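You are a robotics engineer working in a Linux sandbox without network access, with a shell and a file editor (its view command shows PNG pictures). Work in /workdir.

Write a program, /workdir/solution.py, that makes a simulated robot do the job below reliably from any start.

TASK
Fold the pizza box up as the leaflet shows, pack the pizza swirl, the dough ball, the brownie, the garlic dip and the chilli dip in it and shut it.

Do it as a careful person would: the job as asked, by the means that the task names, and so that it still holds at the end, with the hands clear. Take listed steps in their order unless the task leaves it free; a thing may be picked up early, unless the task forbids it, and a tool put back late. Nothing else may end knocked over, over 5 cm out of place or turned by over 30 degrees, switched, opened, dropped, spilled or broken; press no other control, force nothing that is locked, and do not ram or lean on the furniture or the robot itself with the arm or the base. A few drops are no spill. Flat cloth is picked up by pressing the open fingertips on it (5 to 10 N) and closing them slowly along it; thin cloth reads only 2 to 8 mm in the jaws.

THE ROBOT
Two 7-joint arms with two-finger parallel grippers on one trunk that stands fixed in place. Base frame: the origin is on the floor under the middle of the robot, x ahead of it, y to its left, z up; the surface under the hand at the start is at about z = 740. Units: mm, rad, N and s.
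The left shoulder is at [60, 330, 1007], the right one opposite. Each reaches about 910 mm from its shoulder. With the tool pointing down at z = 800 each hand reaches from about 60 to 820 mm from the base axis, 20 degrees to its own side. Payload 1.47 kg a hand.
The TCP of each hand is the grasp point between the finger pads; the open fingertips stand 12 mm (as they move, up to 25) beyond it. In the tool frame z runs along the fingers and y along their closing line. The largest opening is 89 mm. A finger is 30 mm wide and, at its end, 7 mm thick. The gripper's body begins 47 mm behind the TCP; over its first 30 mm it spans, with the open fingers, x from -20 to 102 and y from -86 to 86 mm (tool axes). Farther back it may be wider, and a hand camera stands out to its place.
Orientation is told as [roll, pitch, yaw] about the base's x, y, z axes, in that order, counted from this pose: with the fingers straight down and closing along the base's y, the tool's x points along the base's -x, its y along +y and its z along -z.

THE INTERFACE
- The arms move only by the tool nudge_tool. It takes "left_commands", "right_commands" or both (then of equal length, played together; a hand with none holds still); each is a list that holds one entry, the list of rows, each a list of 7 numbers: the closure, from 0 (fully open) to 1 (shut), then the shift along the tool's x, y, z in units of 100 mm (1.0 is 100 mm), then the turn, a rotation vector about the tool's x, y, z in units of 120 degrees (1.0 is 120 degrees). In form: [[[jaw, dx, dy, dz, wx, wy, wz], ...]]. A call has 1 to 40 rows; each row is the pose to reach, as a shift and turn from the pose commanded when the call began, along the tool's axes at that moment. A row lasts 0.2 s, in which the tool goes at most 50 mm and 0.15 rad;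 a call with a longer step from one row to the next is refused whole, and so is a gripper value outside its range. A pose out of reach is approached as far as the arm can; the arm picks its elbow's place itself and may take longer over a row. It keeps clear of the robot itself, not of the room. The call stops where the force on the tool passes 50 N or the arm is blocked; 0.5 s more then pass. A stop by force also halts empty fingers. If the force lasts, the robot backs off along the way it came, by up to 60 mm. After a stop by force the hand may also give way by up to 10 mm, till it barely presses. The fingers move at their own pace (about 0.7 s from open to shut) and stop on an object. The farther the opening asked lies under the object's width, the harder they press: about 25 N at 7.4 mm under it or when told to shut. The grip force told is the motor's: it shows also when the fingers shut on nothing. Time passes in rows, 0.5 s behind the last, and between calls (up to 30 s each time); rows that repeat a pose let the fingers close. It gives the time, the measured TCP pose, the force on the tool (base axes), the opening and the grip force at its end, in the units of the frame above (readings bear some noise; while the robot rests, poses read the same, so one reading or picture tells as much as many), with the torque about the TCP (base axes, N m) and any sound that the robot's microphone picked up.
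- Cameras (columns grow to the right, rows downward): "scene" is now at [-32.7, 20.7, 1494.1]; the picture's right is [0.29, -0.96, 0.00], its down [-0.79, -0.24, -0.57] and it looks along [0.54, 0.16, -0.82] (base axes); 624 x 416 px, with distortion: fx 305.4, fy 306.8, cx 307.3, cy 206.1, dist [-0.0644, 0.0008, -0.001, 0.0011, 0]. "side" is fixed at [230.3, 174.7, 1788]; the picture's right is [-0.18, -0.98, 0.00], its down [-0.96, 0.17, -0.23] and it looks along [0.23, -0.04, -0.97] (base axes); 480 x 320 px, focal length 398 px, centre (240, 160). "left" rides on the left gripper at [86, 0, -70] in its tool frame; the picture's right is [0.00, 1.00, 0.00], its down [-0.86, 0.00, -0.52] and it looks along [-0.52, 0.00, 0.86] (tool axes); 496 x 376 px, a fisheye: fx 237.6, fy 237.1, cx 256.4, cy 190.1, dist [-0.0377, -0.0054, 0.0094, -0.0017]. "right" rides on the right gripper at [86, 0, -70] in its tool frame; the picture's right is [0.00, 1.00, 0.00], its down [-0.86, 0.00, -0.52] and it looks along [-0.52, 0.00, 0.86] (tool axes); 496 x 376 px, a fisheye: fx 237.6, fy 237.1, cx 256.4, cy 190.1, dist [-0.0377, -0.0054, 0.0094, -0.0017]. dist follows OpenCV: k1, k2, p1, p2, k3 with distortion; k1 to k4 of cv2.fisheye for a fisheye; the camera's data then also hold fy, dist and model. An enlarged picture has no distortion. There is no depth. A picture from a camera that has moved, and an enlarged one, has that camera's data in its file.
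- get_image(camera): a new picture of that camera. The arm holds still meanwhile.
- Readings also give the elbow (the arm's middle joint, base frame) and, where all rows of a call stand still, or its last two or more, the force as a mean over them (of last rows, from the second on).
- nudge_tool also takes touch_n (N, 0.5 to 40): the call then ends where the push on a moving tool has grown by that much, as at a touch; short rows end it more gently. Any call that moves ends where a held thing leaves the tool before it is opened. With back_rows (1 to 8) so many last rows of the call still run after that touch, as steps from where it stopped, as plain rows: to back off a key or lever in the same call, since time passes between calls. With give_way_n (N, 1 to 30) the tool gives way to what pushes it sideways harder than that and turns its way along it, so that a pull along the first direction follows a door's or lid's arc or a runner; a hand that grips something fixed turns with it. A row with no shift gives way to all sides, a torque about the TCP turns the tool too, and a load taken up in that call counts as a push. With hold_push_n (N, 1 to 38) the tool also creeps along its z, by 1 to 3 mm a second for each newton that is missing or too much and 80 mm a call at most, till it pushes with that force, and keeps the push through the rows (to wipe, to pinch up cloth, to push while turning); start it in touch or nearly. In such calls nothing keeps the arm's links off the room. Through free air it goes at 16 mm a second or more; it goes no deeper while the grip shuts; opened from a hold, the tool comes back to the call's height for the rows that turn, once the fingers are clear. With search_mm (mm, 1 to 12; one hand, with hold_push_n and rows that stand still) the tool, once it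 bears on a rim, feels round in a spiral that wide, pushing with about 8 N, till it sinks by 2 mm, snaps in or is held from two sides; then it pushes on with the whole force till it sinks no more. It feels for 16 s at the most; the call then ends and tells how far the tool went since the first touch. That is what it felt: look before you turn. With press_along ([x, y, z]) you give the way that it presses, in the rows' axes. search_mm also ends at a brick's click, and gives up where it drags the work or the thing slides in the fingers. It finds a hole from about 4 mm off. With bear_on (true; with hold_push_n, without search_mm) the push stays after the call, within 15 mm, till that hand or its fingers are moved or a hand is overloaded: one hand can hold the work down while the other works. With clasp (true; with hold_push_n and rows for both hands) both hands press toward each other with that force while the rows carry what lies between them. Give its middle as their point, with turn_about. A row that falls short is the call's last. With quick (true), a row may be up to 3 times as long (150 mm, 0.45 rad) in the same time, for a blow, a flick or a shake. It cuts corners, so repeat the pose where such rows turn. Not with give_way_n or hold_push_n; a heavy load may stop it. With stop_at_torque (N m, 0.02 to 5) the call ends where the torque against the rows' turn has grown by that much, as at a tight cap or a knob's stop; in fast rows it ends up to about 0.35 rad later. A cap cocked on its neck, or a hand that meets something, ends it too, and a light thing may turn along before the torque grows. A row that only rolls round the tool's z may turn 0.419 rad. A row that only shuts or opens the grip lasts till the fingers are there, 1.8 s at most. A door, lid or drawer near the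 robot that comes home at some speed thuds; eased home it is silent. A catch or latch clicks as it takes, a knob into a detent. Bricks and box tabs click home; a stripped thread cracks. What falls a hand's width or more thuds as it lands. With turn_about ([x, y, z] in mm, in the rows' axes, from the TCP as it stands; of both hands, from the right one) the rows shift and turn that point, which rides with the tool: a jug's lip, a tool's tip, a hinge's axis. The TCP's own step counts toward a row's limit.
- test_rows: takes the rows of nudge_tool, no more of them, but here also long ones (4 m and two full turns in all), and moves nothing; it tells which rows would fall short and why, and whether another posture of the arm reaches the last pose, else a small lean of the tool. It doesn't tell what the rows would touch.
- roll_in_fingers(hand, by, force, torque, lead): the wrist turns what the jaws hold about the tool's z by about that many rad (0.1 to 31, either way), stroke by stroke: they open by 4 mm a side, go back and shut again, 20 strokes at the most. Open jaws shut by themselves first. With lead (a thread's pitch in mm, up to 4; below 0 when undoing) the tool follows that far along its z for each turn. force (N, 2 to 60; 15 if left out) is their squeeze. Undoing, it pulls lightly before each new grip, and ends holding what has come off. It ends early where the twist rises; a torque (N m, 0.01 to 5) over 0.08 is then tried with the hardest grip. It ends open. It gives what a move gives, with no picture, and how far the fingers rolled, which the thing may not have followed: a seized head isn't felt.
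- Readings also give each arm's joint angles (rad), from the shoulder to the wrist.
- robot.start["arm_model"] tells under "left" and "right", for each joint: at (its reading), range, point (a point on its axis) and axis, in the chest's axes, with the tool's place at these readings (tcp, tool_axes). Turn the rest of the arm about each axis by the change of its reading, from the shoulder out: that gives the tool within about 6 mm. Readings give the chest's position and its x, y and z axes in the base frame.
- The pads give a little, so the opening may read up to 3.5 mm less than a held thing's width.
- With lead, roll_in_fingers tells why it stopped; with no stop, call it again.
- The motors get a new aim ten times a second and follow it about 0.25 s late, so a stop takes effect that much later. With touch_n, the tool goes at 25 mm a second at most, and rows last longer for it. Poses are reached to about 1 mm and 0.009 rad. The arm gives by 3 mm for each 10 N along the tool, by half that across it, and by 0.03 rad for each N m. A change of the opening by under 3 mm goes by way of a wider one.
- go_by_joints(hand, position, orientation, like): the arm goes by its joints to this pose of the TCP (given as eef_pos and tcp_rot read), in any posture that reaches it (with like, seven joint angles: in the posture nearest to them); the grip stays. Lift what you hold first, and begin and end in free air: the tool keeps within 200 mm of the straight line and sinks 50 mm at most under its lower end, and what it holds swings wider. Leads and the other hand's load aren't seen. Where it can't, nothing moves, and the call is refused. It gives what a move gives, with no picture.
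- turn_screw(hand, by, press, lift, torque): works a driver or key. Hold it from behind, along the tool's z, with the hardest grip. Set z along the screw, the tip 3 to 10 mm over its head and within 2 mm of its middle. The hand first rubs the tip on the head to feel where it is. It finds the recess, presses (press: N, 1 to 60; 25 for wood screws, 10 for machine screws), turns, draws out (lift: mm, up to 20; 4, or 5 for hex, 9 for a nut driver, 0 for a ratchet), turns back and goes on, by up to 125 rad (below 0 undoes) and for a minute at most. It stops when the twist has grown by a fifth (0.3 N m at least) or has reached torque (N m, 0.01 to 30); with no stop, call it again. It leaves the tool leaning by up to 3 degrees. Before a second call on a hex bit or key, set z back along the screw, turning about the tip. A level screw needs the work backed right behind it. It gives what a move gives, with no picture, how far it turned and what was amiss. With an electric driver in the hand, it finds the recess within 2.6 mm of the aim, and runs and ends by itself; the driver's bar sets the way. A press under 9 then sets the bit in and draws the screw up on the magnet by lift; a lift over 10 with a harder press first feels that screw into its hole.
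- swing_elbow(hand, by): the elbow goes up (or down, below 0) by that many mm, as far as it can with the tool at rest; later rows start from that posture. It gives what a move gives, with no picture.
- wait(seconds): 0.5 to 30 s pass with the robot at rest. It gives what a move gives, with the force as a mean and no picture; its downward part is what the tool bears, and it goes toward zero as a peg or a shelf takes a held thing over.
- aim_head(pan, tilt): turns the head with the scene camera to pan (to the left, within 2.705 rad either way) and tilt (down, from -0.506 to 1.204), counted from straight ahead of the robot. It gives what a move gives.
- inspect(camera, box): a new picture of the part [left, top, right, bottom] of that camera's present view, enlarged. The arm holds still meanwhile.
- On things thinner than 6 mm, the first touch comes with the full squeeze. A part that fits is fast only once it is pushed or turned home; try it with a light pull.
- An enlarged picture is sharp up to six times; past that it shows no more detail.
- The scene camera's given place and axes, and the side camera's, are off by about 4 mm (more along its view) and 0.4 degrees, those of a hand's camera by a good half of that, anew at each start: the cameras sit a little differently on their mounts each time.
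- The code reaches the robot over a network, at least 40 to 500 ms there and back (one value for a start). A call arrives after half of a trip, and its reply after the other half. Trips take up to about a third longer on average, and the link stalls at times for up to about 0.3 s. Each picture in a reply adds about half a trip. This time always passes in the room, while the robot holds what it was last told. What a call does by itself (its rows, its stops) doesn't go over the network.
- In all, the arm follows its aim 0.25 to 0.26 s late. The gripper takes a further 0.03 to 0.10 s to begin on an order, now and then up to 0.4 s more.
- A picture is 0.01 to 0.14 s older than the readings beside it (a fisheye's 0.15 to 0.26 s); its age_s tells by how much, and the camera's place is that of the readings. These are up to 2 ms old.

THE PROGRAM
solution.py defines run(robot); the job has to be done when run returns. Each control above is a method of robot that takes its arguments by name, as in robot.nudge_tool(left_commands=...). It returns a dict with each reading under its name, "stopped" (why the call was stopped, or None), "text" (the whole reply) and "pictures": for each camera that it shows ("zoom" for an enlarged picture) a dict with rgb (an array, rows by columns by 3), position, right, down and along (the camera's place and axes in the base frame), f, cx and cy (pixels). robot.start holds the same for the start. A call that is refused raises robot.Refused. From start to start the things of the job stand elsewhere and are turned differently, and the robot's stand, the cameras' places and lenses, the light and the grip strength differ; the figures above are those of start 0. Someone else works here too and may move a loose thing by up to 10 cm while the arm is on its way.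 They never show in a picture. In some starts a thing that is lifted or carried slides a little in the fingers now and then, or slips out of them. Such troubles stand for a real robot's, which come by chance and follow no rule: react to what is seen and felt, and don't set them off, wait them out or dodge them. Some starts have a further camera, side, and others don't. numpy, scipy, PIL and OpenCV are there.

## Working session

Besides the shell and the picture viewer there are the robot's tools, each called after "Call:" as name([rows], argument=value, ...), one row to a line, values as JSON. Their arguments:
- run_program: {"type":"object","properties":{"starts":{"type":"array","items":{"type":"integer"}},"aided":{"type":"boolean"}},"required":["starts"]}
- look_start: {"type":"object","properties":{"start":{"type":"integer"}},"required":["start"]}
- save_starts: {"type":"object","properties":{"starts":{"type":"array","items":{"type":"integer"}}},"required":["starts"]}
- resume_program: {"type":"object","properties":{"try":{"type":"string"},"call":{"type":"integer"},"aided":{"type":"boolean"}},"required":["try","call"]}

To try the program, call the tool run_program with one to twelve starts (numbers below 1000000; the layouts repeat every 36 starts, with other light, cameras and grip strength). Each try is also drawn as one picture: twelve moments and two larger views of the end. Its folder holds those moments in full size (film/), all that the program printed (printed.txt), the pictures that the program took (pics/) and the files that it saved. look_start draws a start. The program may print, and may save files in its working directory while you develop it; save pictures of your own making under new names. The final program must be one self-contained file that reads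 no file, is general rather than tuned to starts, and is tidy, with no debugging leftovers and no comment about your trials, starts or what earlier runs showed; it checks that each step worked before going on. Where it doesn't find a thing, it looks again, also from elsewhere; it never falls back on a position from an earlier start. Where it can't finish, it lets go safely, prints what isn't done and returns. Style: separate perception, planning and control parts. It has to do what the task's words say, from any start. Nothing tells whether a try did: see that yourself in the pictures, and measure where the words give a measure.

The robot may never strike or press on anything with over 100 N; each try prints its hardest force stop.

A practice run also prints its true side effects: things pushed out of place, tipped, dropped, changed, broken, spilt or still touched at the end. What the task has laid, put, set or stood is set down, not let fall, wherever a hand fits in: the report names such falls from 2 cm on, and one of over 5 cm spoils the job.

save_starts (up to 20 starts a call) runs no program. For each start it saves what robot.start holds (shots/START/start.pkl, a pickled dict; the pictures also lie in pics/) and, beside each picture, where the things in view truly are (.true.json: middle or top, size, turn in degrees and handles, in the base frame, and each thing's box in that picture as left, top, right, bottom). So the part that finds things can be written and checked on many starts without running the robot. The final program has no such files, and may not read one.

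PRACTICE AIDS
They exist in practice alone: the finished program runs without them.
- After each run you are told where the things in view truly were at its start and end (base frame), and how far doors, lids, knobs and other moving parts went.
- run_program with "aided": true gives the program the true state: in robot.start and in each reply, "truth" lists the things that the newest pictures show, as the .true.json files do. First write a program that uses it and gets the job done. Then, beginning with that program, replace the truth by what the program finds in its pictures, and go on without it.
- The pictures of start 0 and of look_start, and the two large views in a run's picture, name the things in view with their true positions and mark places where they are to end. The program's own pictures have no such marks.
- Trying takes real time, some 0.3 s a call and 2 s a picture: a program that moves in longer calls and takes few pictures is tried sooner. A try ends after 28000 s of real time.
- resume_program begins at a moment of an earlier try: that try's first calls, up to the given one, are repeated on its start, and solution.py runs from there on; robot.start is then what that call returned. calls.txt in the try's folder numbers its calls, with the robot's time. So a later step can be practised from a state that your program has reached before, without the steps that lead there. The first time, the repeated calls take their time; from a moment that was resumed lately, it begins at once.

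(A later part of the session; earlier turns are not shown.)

View /workdir/sheet_side0.png

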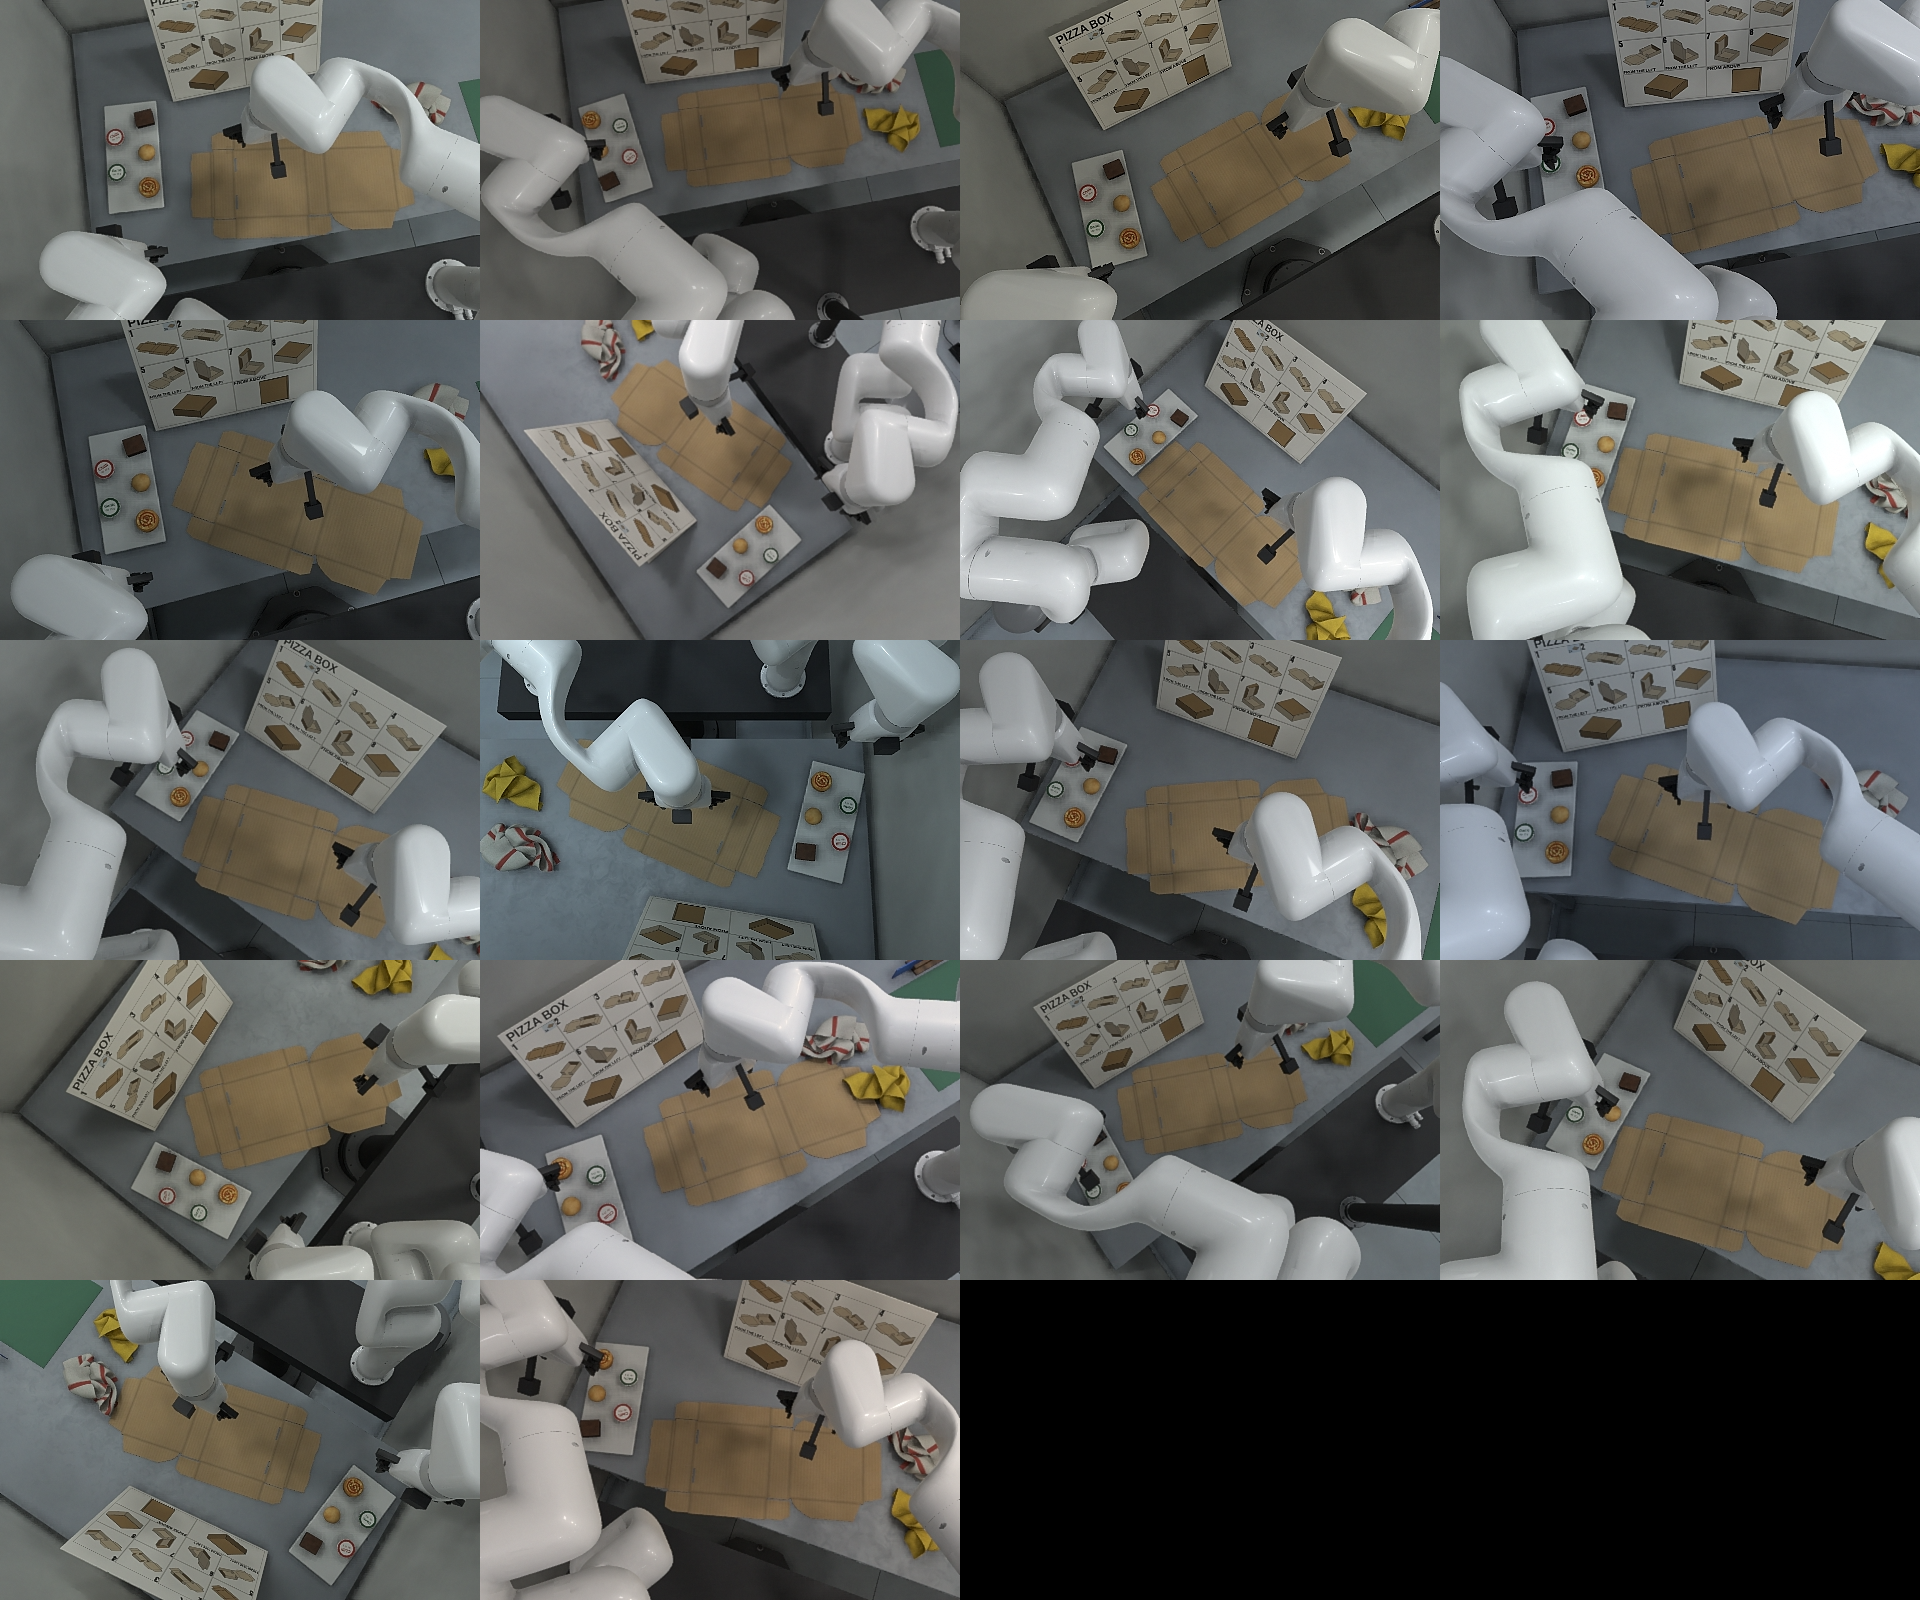

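View /workdir/sheet_side1.png

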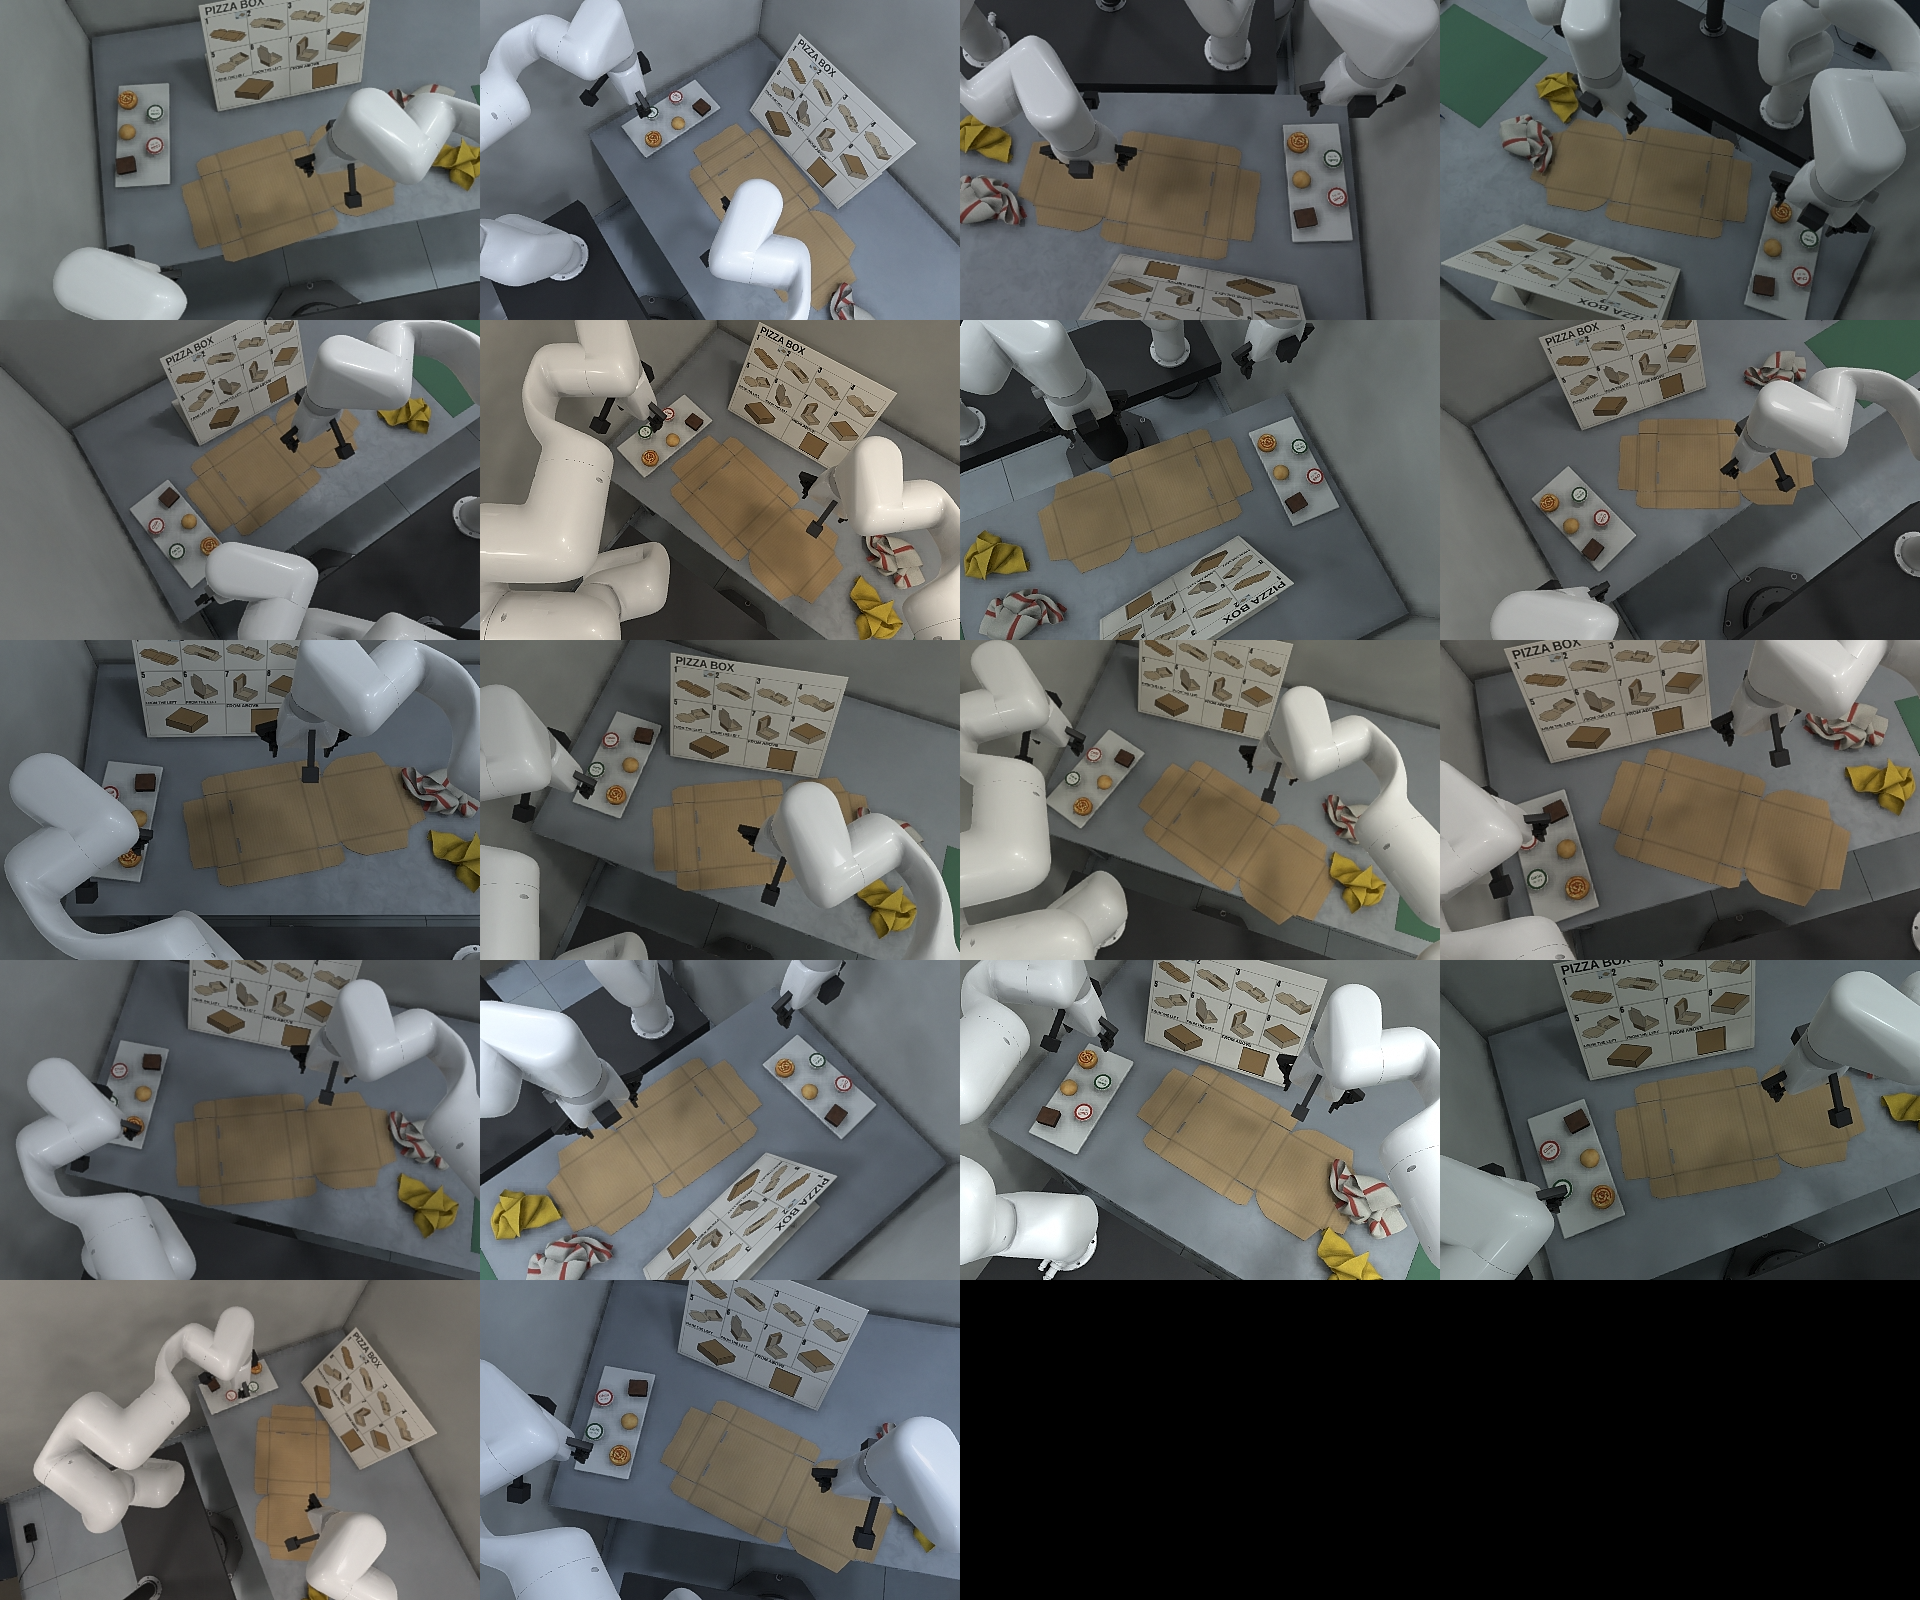

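```bash
cd /workdir; cat > solution.py <<'E'
import numpy as np
from PIL import Image
def run(robot):
    def z(cam,box,name):
        r=robot.inspect(camera=cam,box=box)
        p=r['pictures']['zoom']
        print(name,p['rgb'].shape,{k:v for k,v in p.items() if k!='rgb'})
        Image.fromarray(p['rgb']).save(name+'.png')
    # start 27 side: leaflet at 190..370 , 10..140
    z('side',[185,8,375,140],'all')
    x0,x1=190,370
    z('side',[188,22,282,66],'a')
    z('side',[275,28,370,78],'b')
    z('side',[188,56,280,100],'c')
    z('side',[270,62,365,110],'d')
    z('side',[188,88,350,140],'e')
    r=robot.get_image(camera='scene')
    print(r['text'])
E
```

```text
(no output)
```

Call:
run_program(starts=[27], aided=true)

```text
start 27: the program ran to its end; ended at 1 s after 7 calls; force stops 0; side effects: none; picture: runs/003_start27/film.png
truly, at the start (base frame, mm): pizza box middle [468.0, 181.0, 742.0], turned -155.0 degrees; pizza swirl middle [454.0, 508.0, 761.0], turned 90.0 degrees; pizza box inside top [469.0, 179.0, 743.0], turned -155.0 degrees; dough ball middle [549.0, 508.0, 764.0], turned 130.0 degrees; brownie middle [644.0, 509.0, 760.0], turned 98.0 degrees; garlic dip middle [501.0, 586.0, 762.0], turned -90.0 degrees; chilli dip middle [597.0, 587.0, 762.0], turned -70.0 degrees; pizza box right back ear middle [413.0, 20.0, 742.0], turned to 0.0 degrees (shut 90.0, open 0.0); pizza box right side middle [361.0, 131.0, 742.0], turned to -0.0 degrees (shut 90.0, open 0.0); pizza box back wall middle [521.0, 69.0, 742.0], turned to -0.0 degrees (shut 90.0, open 0.0); pizza box right lid wing middle [474.0, -87.0, 742.0], turned to -0.0 degrees (shut 90.0, open 0.0); pizza box inner wall middle [391.0, 346.0, 742.0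], turned to -0.0 degrees (shut 90.0, open 0.0); pizza box right front ear middle [310.0, 242.0, 742.0], turned to 0.0 degrees (shut 90.0, open 0.0); white serving board middle [549.0, 548.0, 745.0], turned -90.0 degrees; pizza box wall top middle [403.0, 319.0, 742.0], turned to -0.0 degrees (shut 90.0, open 0.0); pizza box lid middle [571.0, -38.0, 742.0], turned to 0.5 degrees (shut 90.0, open 0.0)
truly, at the end (base frame, mm): pizza box middle [468.0, 181.0, 742.0], turned -155.0 degrees; pizza swirl middle [454.0, 508.0, 761.0], turned 90.0 degrees; pizza box inside top [469.0, 179.0, 743.0], turned -155.0 degrees; dough ball middle [549.0, 508.0, 764.0], turned 130.0 degrees; brownie middle [644.0, 509.0, 760.0], turned 98.0 degrees; garlic dip middle [501.0, 586.0, 762.0], turned -90.0 degrees; chilli dip middle [597.0, 587.0, 762.0], turned -70.0 degrees; pizza box right back ear middle [413.0, 20.0, 742.0], turned to 0.0 degrees (shut 90.0, open 0.0); pizza box right side middle [361.0, 131.0, 742.0], turned to -0.0 degrees (shut 90.0, open 0.0); pizza box back wall middle [521.0, 69.0, 742.0], turned to -0.0 degrees (shut 90.0, open 0.0); pizza box right lid wing middle [474.0, -87.0, 742.0], turned to -0.0 degrees (shut 90.0, open 0.0); pizza box inner wall middle [391.0, 346.0, 742.0], turned to -0.0 degrees (shut 90.0, open 0.0); pizza box right front ear middle [310.0, 242.0, 742.0], turned to 0.0 degrees (shut 90.0, open 0.0); white serving board middle [549.0, 548.0, 745.0], turned -90.0 degrees; pizza box wall top middle [403.0, 319.0, 742.0], turned to -0.0 degrees (shut 90.0, open 0.0); pizza box lid middle [571.0, -38.0, 742.0], turned to 0.5 degrees (shut 90.0, open 0.0)
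truly, parts that move: pizza box right back ear turns from 90 (shut) to 0 (open) degrees: 0 at the start, 0 to 0 on the way, 0 at the end; pizza box right side turns from 90 (shut) to 0 (open) degrees: -0 at the start, -0 to -0 on the way, -0 at the end; pizza box back wall turns from 90 (shut) to 0 (open) degrees: -0 at the start, -0 to -0 on the way, -0 at the end; pizza box right lid wing turns from 90 (shut) to 0 (open) degrees: -0 at the start, -0 to -0 on the way, -0 at the end; pizza box inner wall turns from 90 (shut) to 0 (open) degrees: -0 at the start, -0 to -0 on the way, -0 at the end; pizza box right front ear turns from 90 (shut) to 0 (open) degrees: 0 at the start, 0 to 0 on the way, 0 at the end; pizza box wall top turns from 90 (shut) to 0 (open) degrees: -0 at the start, -0 to -0 on the way, -0 at the end; pizza box lid turns from 90 (shut) to 0 (open) degrees: 0.5 at the start, 0.5 to 0.5 on the way, 0.5 at the end
all (320, 480, 3) {'position': array([ 205.1,  117.1, 1818.7]), 'right': array([ 0.3419, -0.9397,  0.    ]), 'down': array([-0.8898, -0.3237, -0.3218]), 'along': array([ 0.3024,  0.11  , -0.9468]), 'f': 1002.4, 'cx': 143.0, 'cy': 368.5, 'age_s': 0.109}
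a (320, 480, 3) {'position': array([ 205.1,  117.1, 1818.7]), 'right': array([ 0.3419, -0.9397,  0.    ]), 'down': array([-0.8898, -0.3237, -0.3218]), 'along': array([ 0.3024,  0.11  , -0.9468]), 'f': 2111.5, 'cx': 265.5, 'cy': 752.3, 'age_s': 0.129}
b (320, 480, 3) {'position': array([ 205.1,  117.1, 1818.7]), 'right': array([ 0.3419, -0.9397,  0.    ]), 'down': array([-0.8898, -0.3237, -0.3218]), 'along': array([ 0.3024,  0.11  , -0.9468]), 'f': 2089.3, 'cx': -176.8, 'cy': 700.6, 'age_s': 0.128}
c (320, 480, 3) {'position': array([ 205.1,  117.1, 1818.7]), 'right': array([ 0.3419, -0.9397,  0.    ]), 'down': array([-0.8898, -0.3237, -0.3218]), 'along': array([ 0.3024,  0.11  , -0.9468]), 'f': 2157.4, 'cx': 271.3, 'cy': 587.8, 'age_s': 0.125}
d (320, 480, 3) {'position': array([ 205.1,  117.1, 1818.7]), 'right': array([ 0.3419, -0.9397,  0.    ]), 'down': array([-0.8898, -0.3237, -0.3218]), 'along': array([ 0.3024,  0.11  , -0.9468]), 'f': 2089.3, 'cx': -151.6, 'cy': 533.9, 'age_s': 0.115}
e (320, 480, 3) {'position': array([ 205.1,  117.1, 1818.7]), 'right': array([ 0.3419, -0.9397,  0.    ]), 'down': array([-0.8898, -0.3237, -0.3218]), 'along': array([ 0.3024,  0.11  , -0.9468]), 'f': 1225.2, 'cx': 154.1, 'cy': 296.3, 'age_s': 0.101}
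taken
```

```bash
cd /workdir; ls -R runs | head -40; cd runs/003_start27; python3 -c "
from PIL import Image
W=Image.new('RGB',(1920,1920))
for i,n in enumerate(['a','b','c','d','e','all']): W.paste(Image.open(n+'.png').resize((960,640),Image.LANCZOS),(960*(i%2),640*(i//2)))
W.save('/workdir/leaf.png')"
```

```text
runs:
003_start27

runs/003_start27:
a.png
all.png
b.png
c.png
calls.txt
d.png
e.png
film
film.png
pics
printed.txt
solution.py

runs/003_start27/film:
00_0s.png
01_0s.png
02_0s.png
03_1s.png
04_1s.png
05_1s.png
06_1s.png
07_1s.png
08_1s.png
09_1s.png
10_1s.png
11_1s.png

runs/003_start27/pics:
000_left.json
000_left.png
000_right.json
000_right.png
000_scene.json
000_scene.png
000_side.json
000_side.png
```

View /workdir/leaf.png

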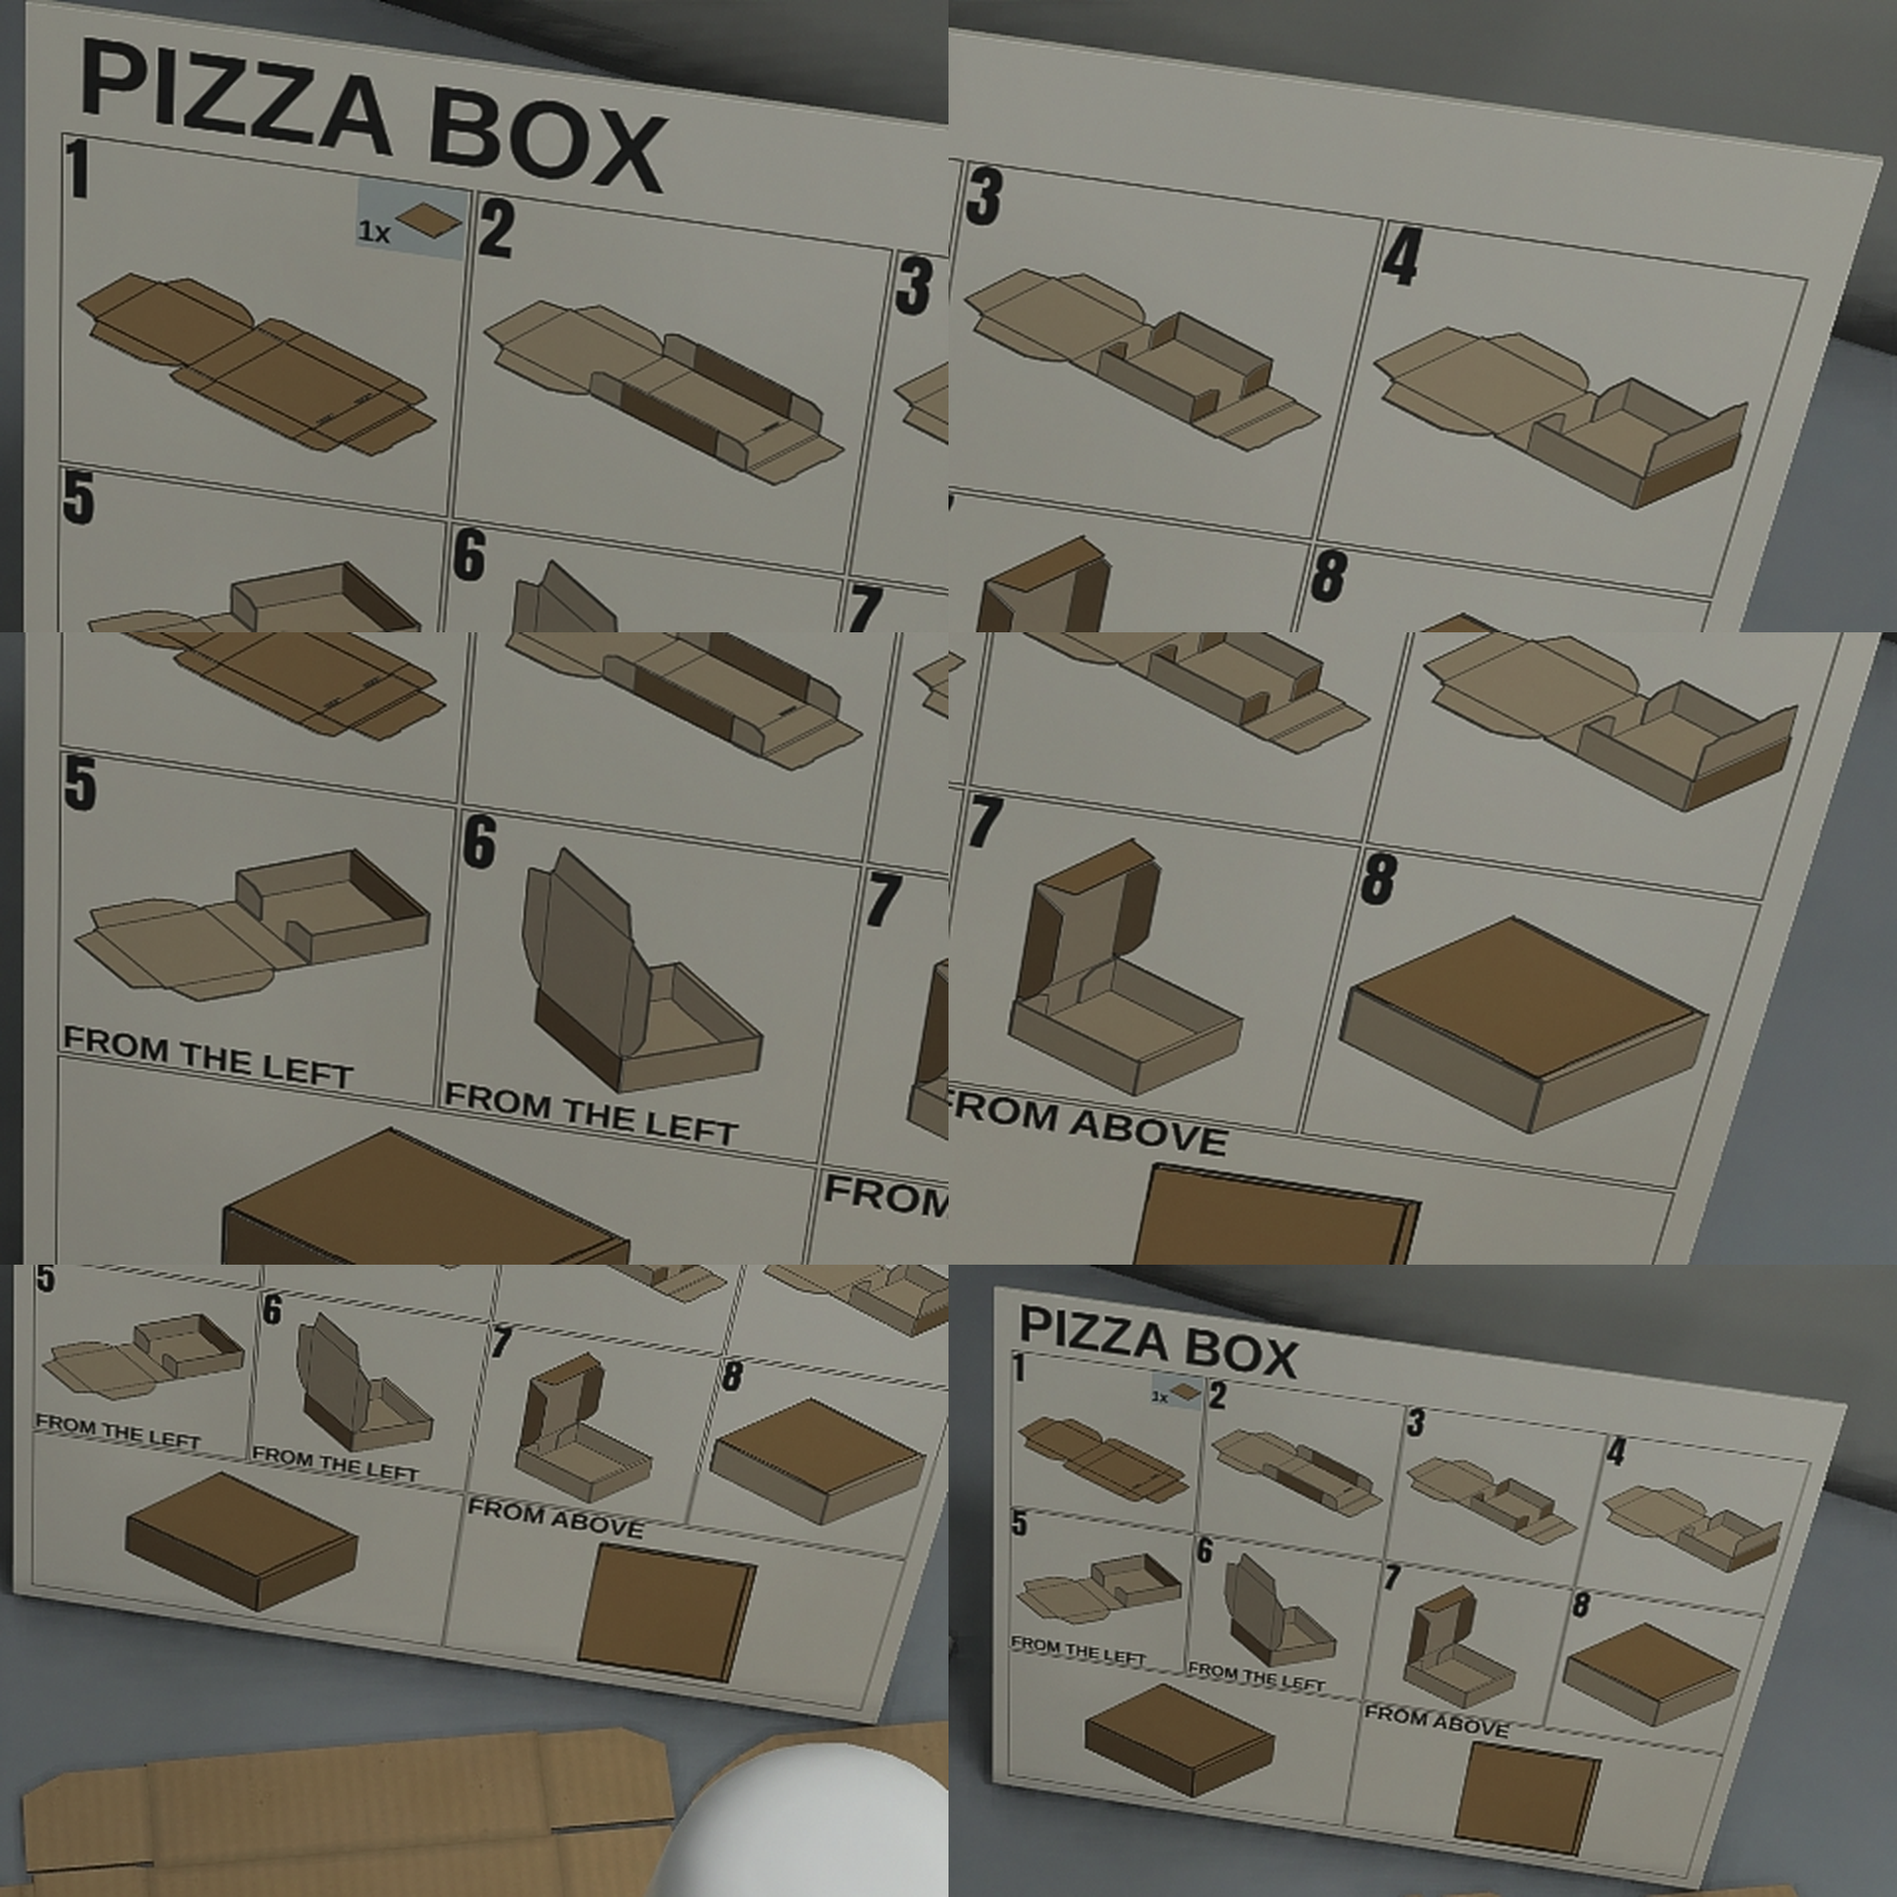

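```bash
cd /workdir; cat > geo.py <<'E'
import json,glob,pickle,numpy as np,collections
D=collections.defaultdict(lambda:collections.defaultdict(list))
for s in range(36):
    T={}
    for f in glob.glob(f'shots/{s}/pics/*.true.json'):
        for t in json.load(open(f))['things']: T[t['name']]=t
    b=T['pizza box']; c=np.array(b['centre']); a=np.radians(b['yaw']+180)
    R=np.array([[np.cos(a),-np.sin(a),0],[np.sin(a),np.cos(a),0],[0,0,1]])
    for k,t in T.items():
        if k.startswith('pizza box'):
            for q in ['centre','pivot','top']:
                if q in t: D[k][q].append(R.T@(np.array(t[q])-c))
            if 'handles' in t: D[k]['h'].append(R.T@(np.array(t['handles'][0])-c))
            if 'axis' in t: D[k]['ax'].append(R.T@np.array(t['axis']))
            if 'now' in t: D[k]['now'].append([t['now']])
        else: D[k]
for k in sorted(D):
    print(k,{q:(np.round(np.mean(v,0),1).tolist(),len(v)) if q!='now' else (np.min(v),np.max(v)) for q,v in D[k].items()})
E
python3 geo.py
```

```text
brownie {}
chilli dip {}
dough ball {}
garlic dip {}
pizza box {'centre': ([0.0, 0.0, 0.0], 36)}
pizza box back wall {'centre': ([0.0, -123.3, 0.1], 35), 'pivot': ([0.0, -96.7, 0.0], 35), 'ax': ([-1.0, -0.0, 0.0], 35), 'now': (np.float64(-0.0), np.float64(0.1))}
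pizza box front wall {'centre': ([0.3, 123.4, 0.1], 11), 'pivot': ([0.2, 96.6, 0.0], 11), 'ax': ([1.0, -0.0, 0.0], 11), 'now': (np.float64(-0.0), np.float64(0.1))}
pizza box inner wall {'centre': ([0.3, 182.5, 0.2], 17), 'pivot': ([0.3, 156.3, 0.2], 17), 'h': ([0.3, 200.5, 0.2], 17), 'ax': ([1.0, -0.0, 0.0], 17), 'now': (np.float64(-0.0), np.float64(-0.0))}
pizza box inside {'top': ([-0.0, -1.8, 2.0], 36)}
pizza box leaflet {'centre': ([301.8, -187.5, 132.0], 1)}
pizza box left back ear {'centre': ([117.8, -122.6, 0.0], 31), 'pivot': ([118.8, -93.4, 0.0], 31), 'h': ([107.4, -145.4, 0.0], 31), 'ax': ([-1.0, 0.0, 0.0], 31), 'now': (np.float64(0.0), np.float64(0.0))}
pizza box left front ear {'centre': ([118.4, 122.4, 0.2], 9), 'pivot': ([119.1, 93.2, 0.0], 9), 'h': ([107.7, 145.3, 0.2], 9), 'ax': ([1.0, -0.0, 0.0], 9), 'now': (np.float64(-0.0), np.float64(0.1))}
pizza box left lid wing {'centre': ([107.9, -244.9, 0.1], 24), 'pivot': ([87.0, -241.4, 0.1], 24), 'h': ([124.1, -257.2, 0.1], 24), 'ax': ([0.0, -1.0, 0.0], 24), 'now': (np.float64(0.0), np.float64(0.0))}
pizza box left side {'centre': ([118.1, -0.2, 0.0], 23), 'pivot': ([91.6, -0.1, 0.0], 23), 'ax': ([-0.0, -1.0, 0.0], 23), 'now': (np.float64(0.0), np.float64(0.0))}
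pizza box lid {'centre': ([0.1, -241.4, 0.1], 30), 'pivot': ([0.1, -149.7, 0.1], 30), 'ax': ([-1.0, -0.0, 0.0], 30), 'now': (np.float64(0.0), np.float64(0.7))}
pizza box lid flap {'centre': ([0.6, -354.8, 0.0], 12), 'pivot': ([0.6, -332.8, 0.0], 12), 'h': ([0.6, -369.7, 0.0], 12), 'ax': ([-1.0, -0.0, 0.0], 12), 'now': (np.float64(0.0), np.float64(0.0))}
pizza box right back ear {'centre': ([-118.1, -122.6, 0.0], 29), 'pivot': ([-118.8, -93.1, 0.0], 29), 'h': ([-113.7, -145.1, 0.0], 29), 'ax': ([-1.0, 0.0, 0.0], 29), 'now': (np.float64(0.0), np.float64(0.0))}
pizza box right front ear {'centre': ([-117.7, 122.4, 0.1], 16), 'pivot': ([-118.6, 93.2, -0.1], 16), 'h': ([-113.5, 145.3, 0.1], 16), 'ax': ([1.0, 0.0, 0.0], 16), 'now': (np.float64(-0.0), np.float64(-0.0))}
pizza box right lid wing {'centre': ([-107.7, -245.0, 0.1], 24), 'pivot': ([-87.0, -241.5, 0.1], 24), 'h': ([-123.8, -257.2, 0.1], 24), 'ax': ([-0.0, 1.0, -0.0], 24), 'now': (np.float64(0.0), np.float64(0.0))}
pizza box right side {'centre': ([-118.1, 0.1, 0.0], 23), 'pivot': ([-91.3, -0.0, 0.0], 23), 'ax': ([0.0, 1.0, 0.0], 23), 'now': (np.float64(0.0), np.float64(0.0))}
pizza box wall top {'centre': ([0.3, 153.2, 0.2], 15), 'pivot': ([0.4, 149.4, 0.2], 15), 'ax': ([1.0, -0.0, 0.0], 15), 'now': (np.float64(0.0), np.float64(0.0))}
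pizza swirl {}
white serving board {}
```

View /workdir/runs/003_start27/film.png

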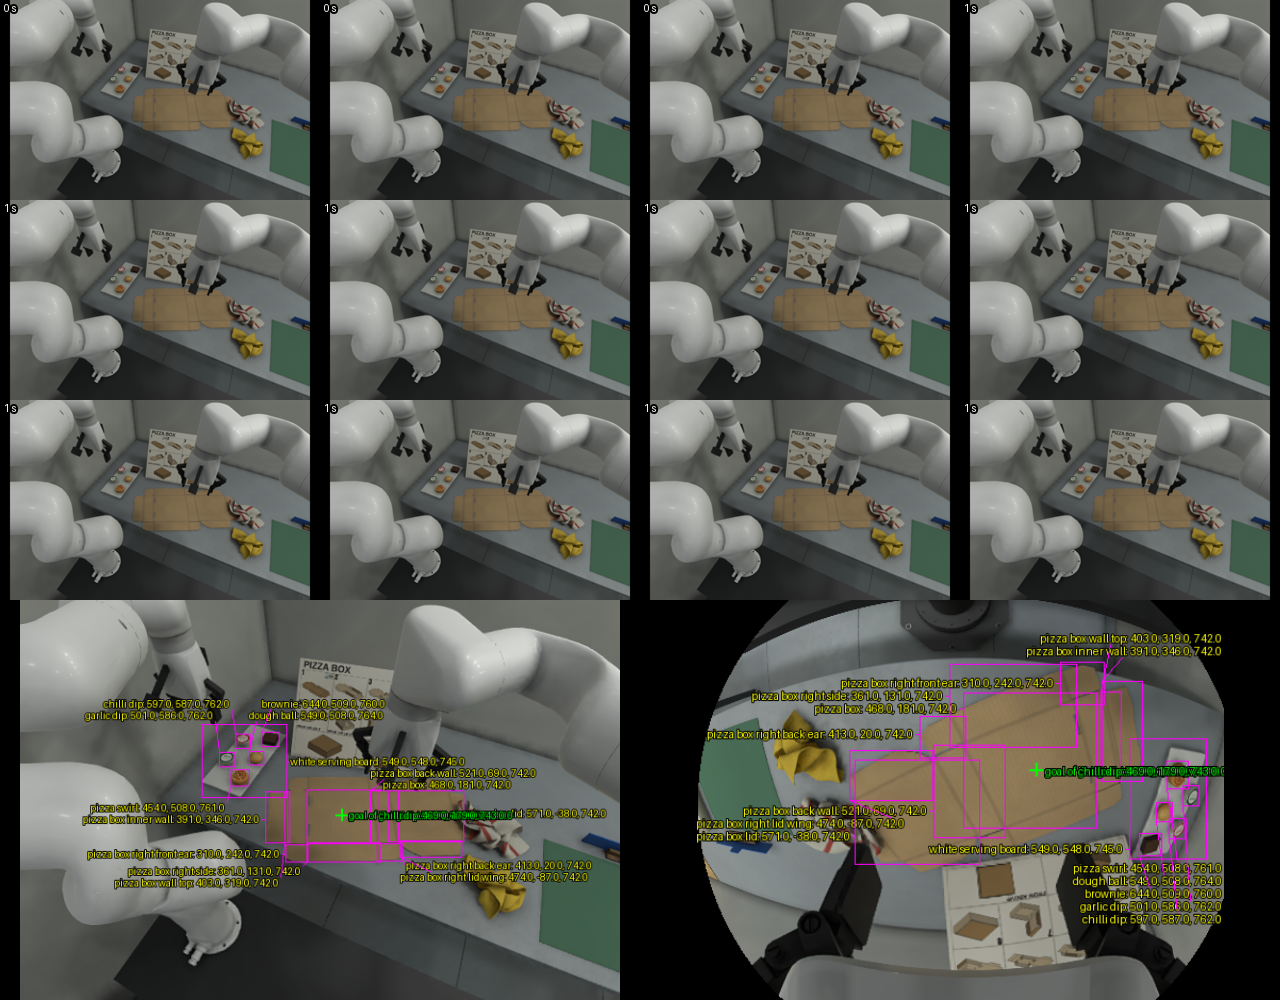

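```bash
mkdir -p /workdir/dev; cd /workdir; cat > dev/lib0.py <<'E'
import numpy as np, cv2, pickle, time
from scipy.spatial.transform import Rotation as Rot, Slerp
from PIL import Image
R0=np.diag([-1.,1.,-1.])
def rpy2R(r): return Rot.from_euler('xyz',r).as_matrix()@R0
def R2rpy(R): return Rot.from_matrix(R@R0.T).as_euler('xyz')
def Rz(a): return Rot.from_euler('z',a,degrees=True).as_matrix()
def Rx(a): return Rot.from_euler('x',a,degrees=True).as_matrix()
def Ry(a): return Rot.from_euler('y',a,degrees=True).as_matrix()
class B:
    def __init__(s,robot):
        s.r=robot; s.last=robot.start
        s.cmd={h:(np.array(robot.start[h+'_eef_pos'],float),rpy2R(robot.start[h+'_tcp_rot'])) for h in('left','right')}
        s.jaw={h:0. for h in('left','right')}
    def go(s,h,p,R=None,jaw=None,v=30,w=0.13,**kw):
        p0,Ra=s.cmd[h]; R=Ra if R is None else R; p=np.array(p,float)
        if jaw is not None: s.jaw[h]=jaw
        rv=Rot.from_matrix(Ra.T@R).as_rotvec(); d=Ra.T@(p-p0)
        n=max(1,int(np.ceil(max(np.linalg.norm(d)/v,np.linalg.norm(rv)/w))))
        rows=[[s.jaw[h],*(d*(i+1)/n/100),*(rv*(i+1)/n/np.radians(120))] for i in range(n)]
        r=s.r.nudge_tool(**{h+'_commands':[rows]},**kw)
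        s.cmd[h]=(p,R); s.last=r
        if r['stopped']: s.cmd[h]=(np.array(r[h+'_eef_pos'],float),rpy2R(r[h+'_tcp_rot']))
        return r
    def save(s,r,cam,name):
        p=r['pictures'][cam]; Image.fromarray(p['rgb']).save(name+'.png'); pickle.dump(p,open(name+'.pkl','wb'))
    def zoom(s,cam,box,name):
        r=s.r.inspect(camera=cam,box=[int(x) for x in box]); s.save(r,'zoom',name); return r
def project(c,P):
    P=np.asarray(P,float)-c['position']; x=P@c['right']; y=P@c['down']; z=P@c['along']
    m=c.get('model'); fy=c.get('fy',c['f'])
    if m=='fisheye':
        r=np.hypot(x,y); t=np.arctan2(r,z); k=c['dist']; td=t*(1+k[0]*t**2+k[1]*t**4+k[2]*t**6+k[3]*t**8); sc=td/np.maximum(r,1e-9); u,v=x*sc,y*sc
    else:
        u,v=x/z,y/z
        if m=='radial':
            k1,k2,p1,p2,k3=c['dist']; r2=u*u+v*v; f=1+k1*r2+k2*r2**2+k3*r2**3
            u,v=u*f+2*p1*u*v+p2*(r2+2*u*u),v*f+p1*(r2+2*v*v)+2*p2*u*v
    return np.stack([c['f']*u+c['cx'],fy*v+c['cy']],-1)
def zoom_at(b,cam,c,P,half,name):
    uv=project(c,P); d=np.linalg.norm(np.array(P)-c['position']); h=half*c['f']/d; H,W=c['rgb'].shape[:2]
    return b.zoom(cam,[max(0,uv[0]-h*W/H),max(0,uv[1]-h),min(W,uv[0]+h*W/H),min(H,uv[1]+h)],name)
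E
cat dev/lib0.py > solution.py; cat >> solution.py <<'E'
def run(robot):
    b=B(robot)
    print([t['name'] for t in robot.start['truth']] if isinstance(robot.start['truth'],list) else robot.start['truth'])
    t=time.time()
    r=b.go('right',[400,-330,1050])
    print(time.time()-t,list(r.keys()),list(r['pictures'].keys()) if r.get('pictures') else None); print(r['text'])
    c=robot.get_image(camera='side')['pictures']['side']
    C=np.array([484,167,741.]);Rb=Rz(-3)
    for i,(x,y) in enumerate([(0,130),(0,-50),(0,-260)]):
        zoom_at(b,'side',c,C+Rb@[x,y,0],160,f'blank{i}')
    for i,(x,y) in enumerate([(80,140),(-80,140),(80,-130),(-80,-130),(80,-320),(-80,-320)]):
        zoom_at(b,'side',c,C+Rb@[x,y,0],80,f'part{i}')
    # gripper seen from the head
    c=robot.get_image(camera='scene')['pictures']['scene']
    al=c['along'];dn=c['down'];rt=c['right']
    P=np.array([480,100,1000.])
    for j,jaw in enumerate([0,0.5,1]):
        r=b.go('right',P,Ry(-35)@R0,jaw=jaw); r=b.go('right',P); print(r['text'])
        zoom_at(b,'scene',c,P+[-20,0,40],110,f'g{j}')
    b.go('right',P,Rz(90)@Rx(-35)@R0); 
    zoom_at(b,'scene',c,P+[-20,0,40],110,f'g3')
    zoom_at(b,'scene',c,P+[-20,0,100],220,f'g4')
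    r=b.go('right',P,jaw=0);r=b.go('right',P); print(r['text'])
    zoom_at(b,'scene',c,P+[-20,0,40],110,f'g5')
E
```

```text
(no output)
```

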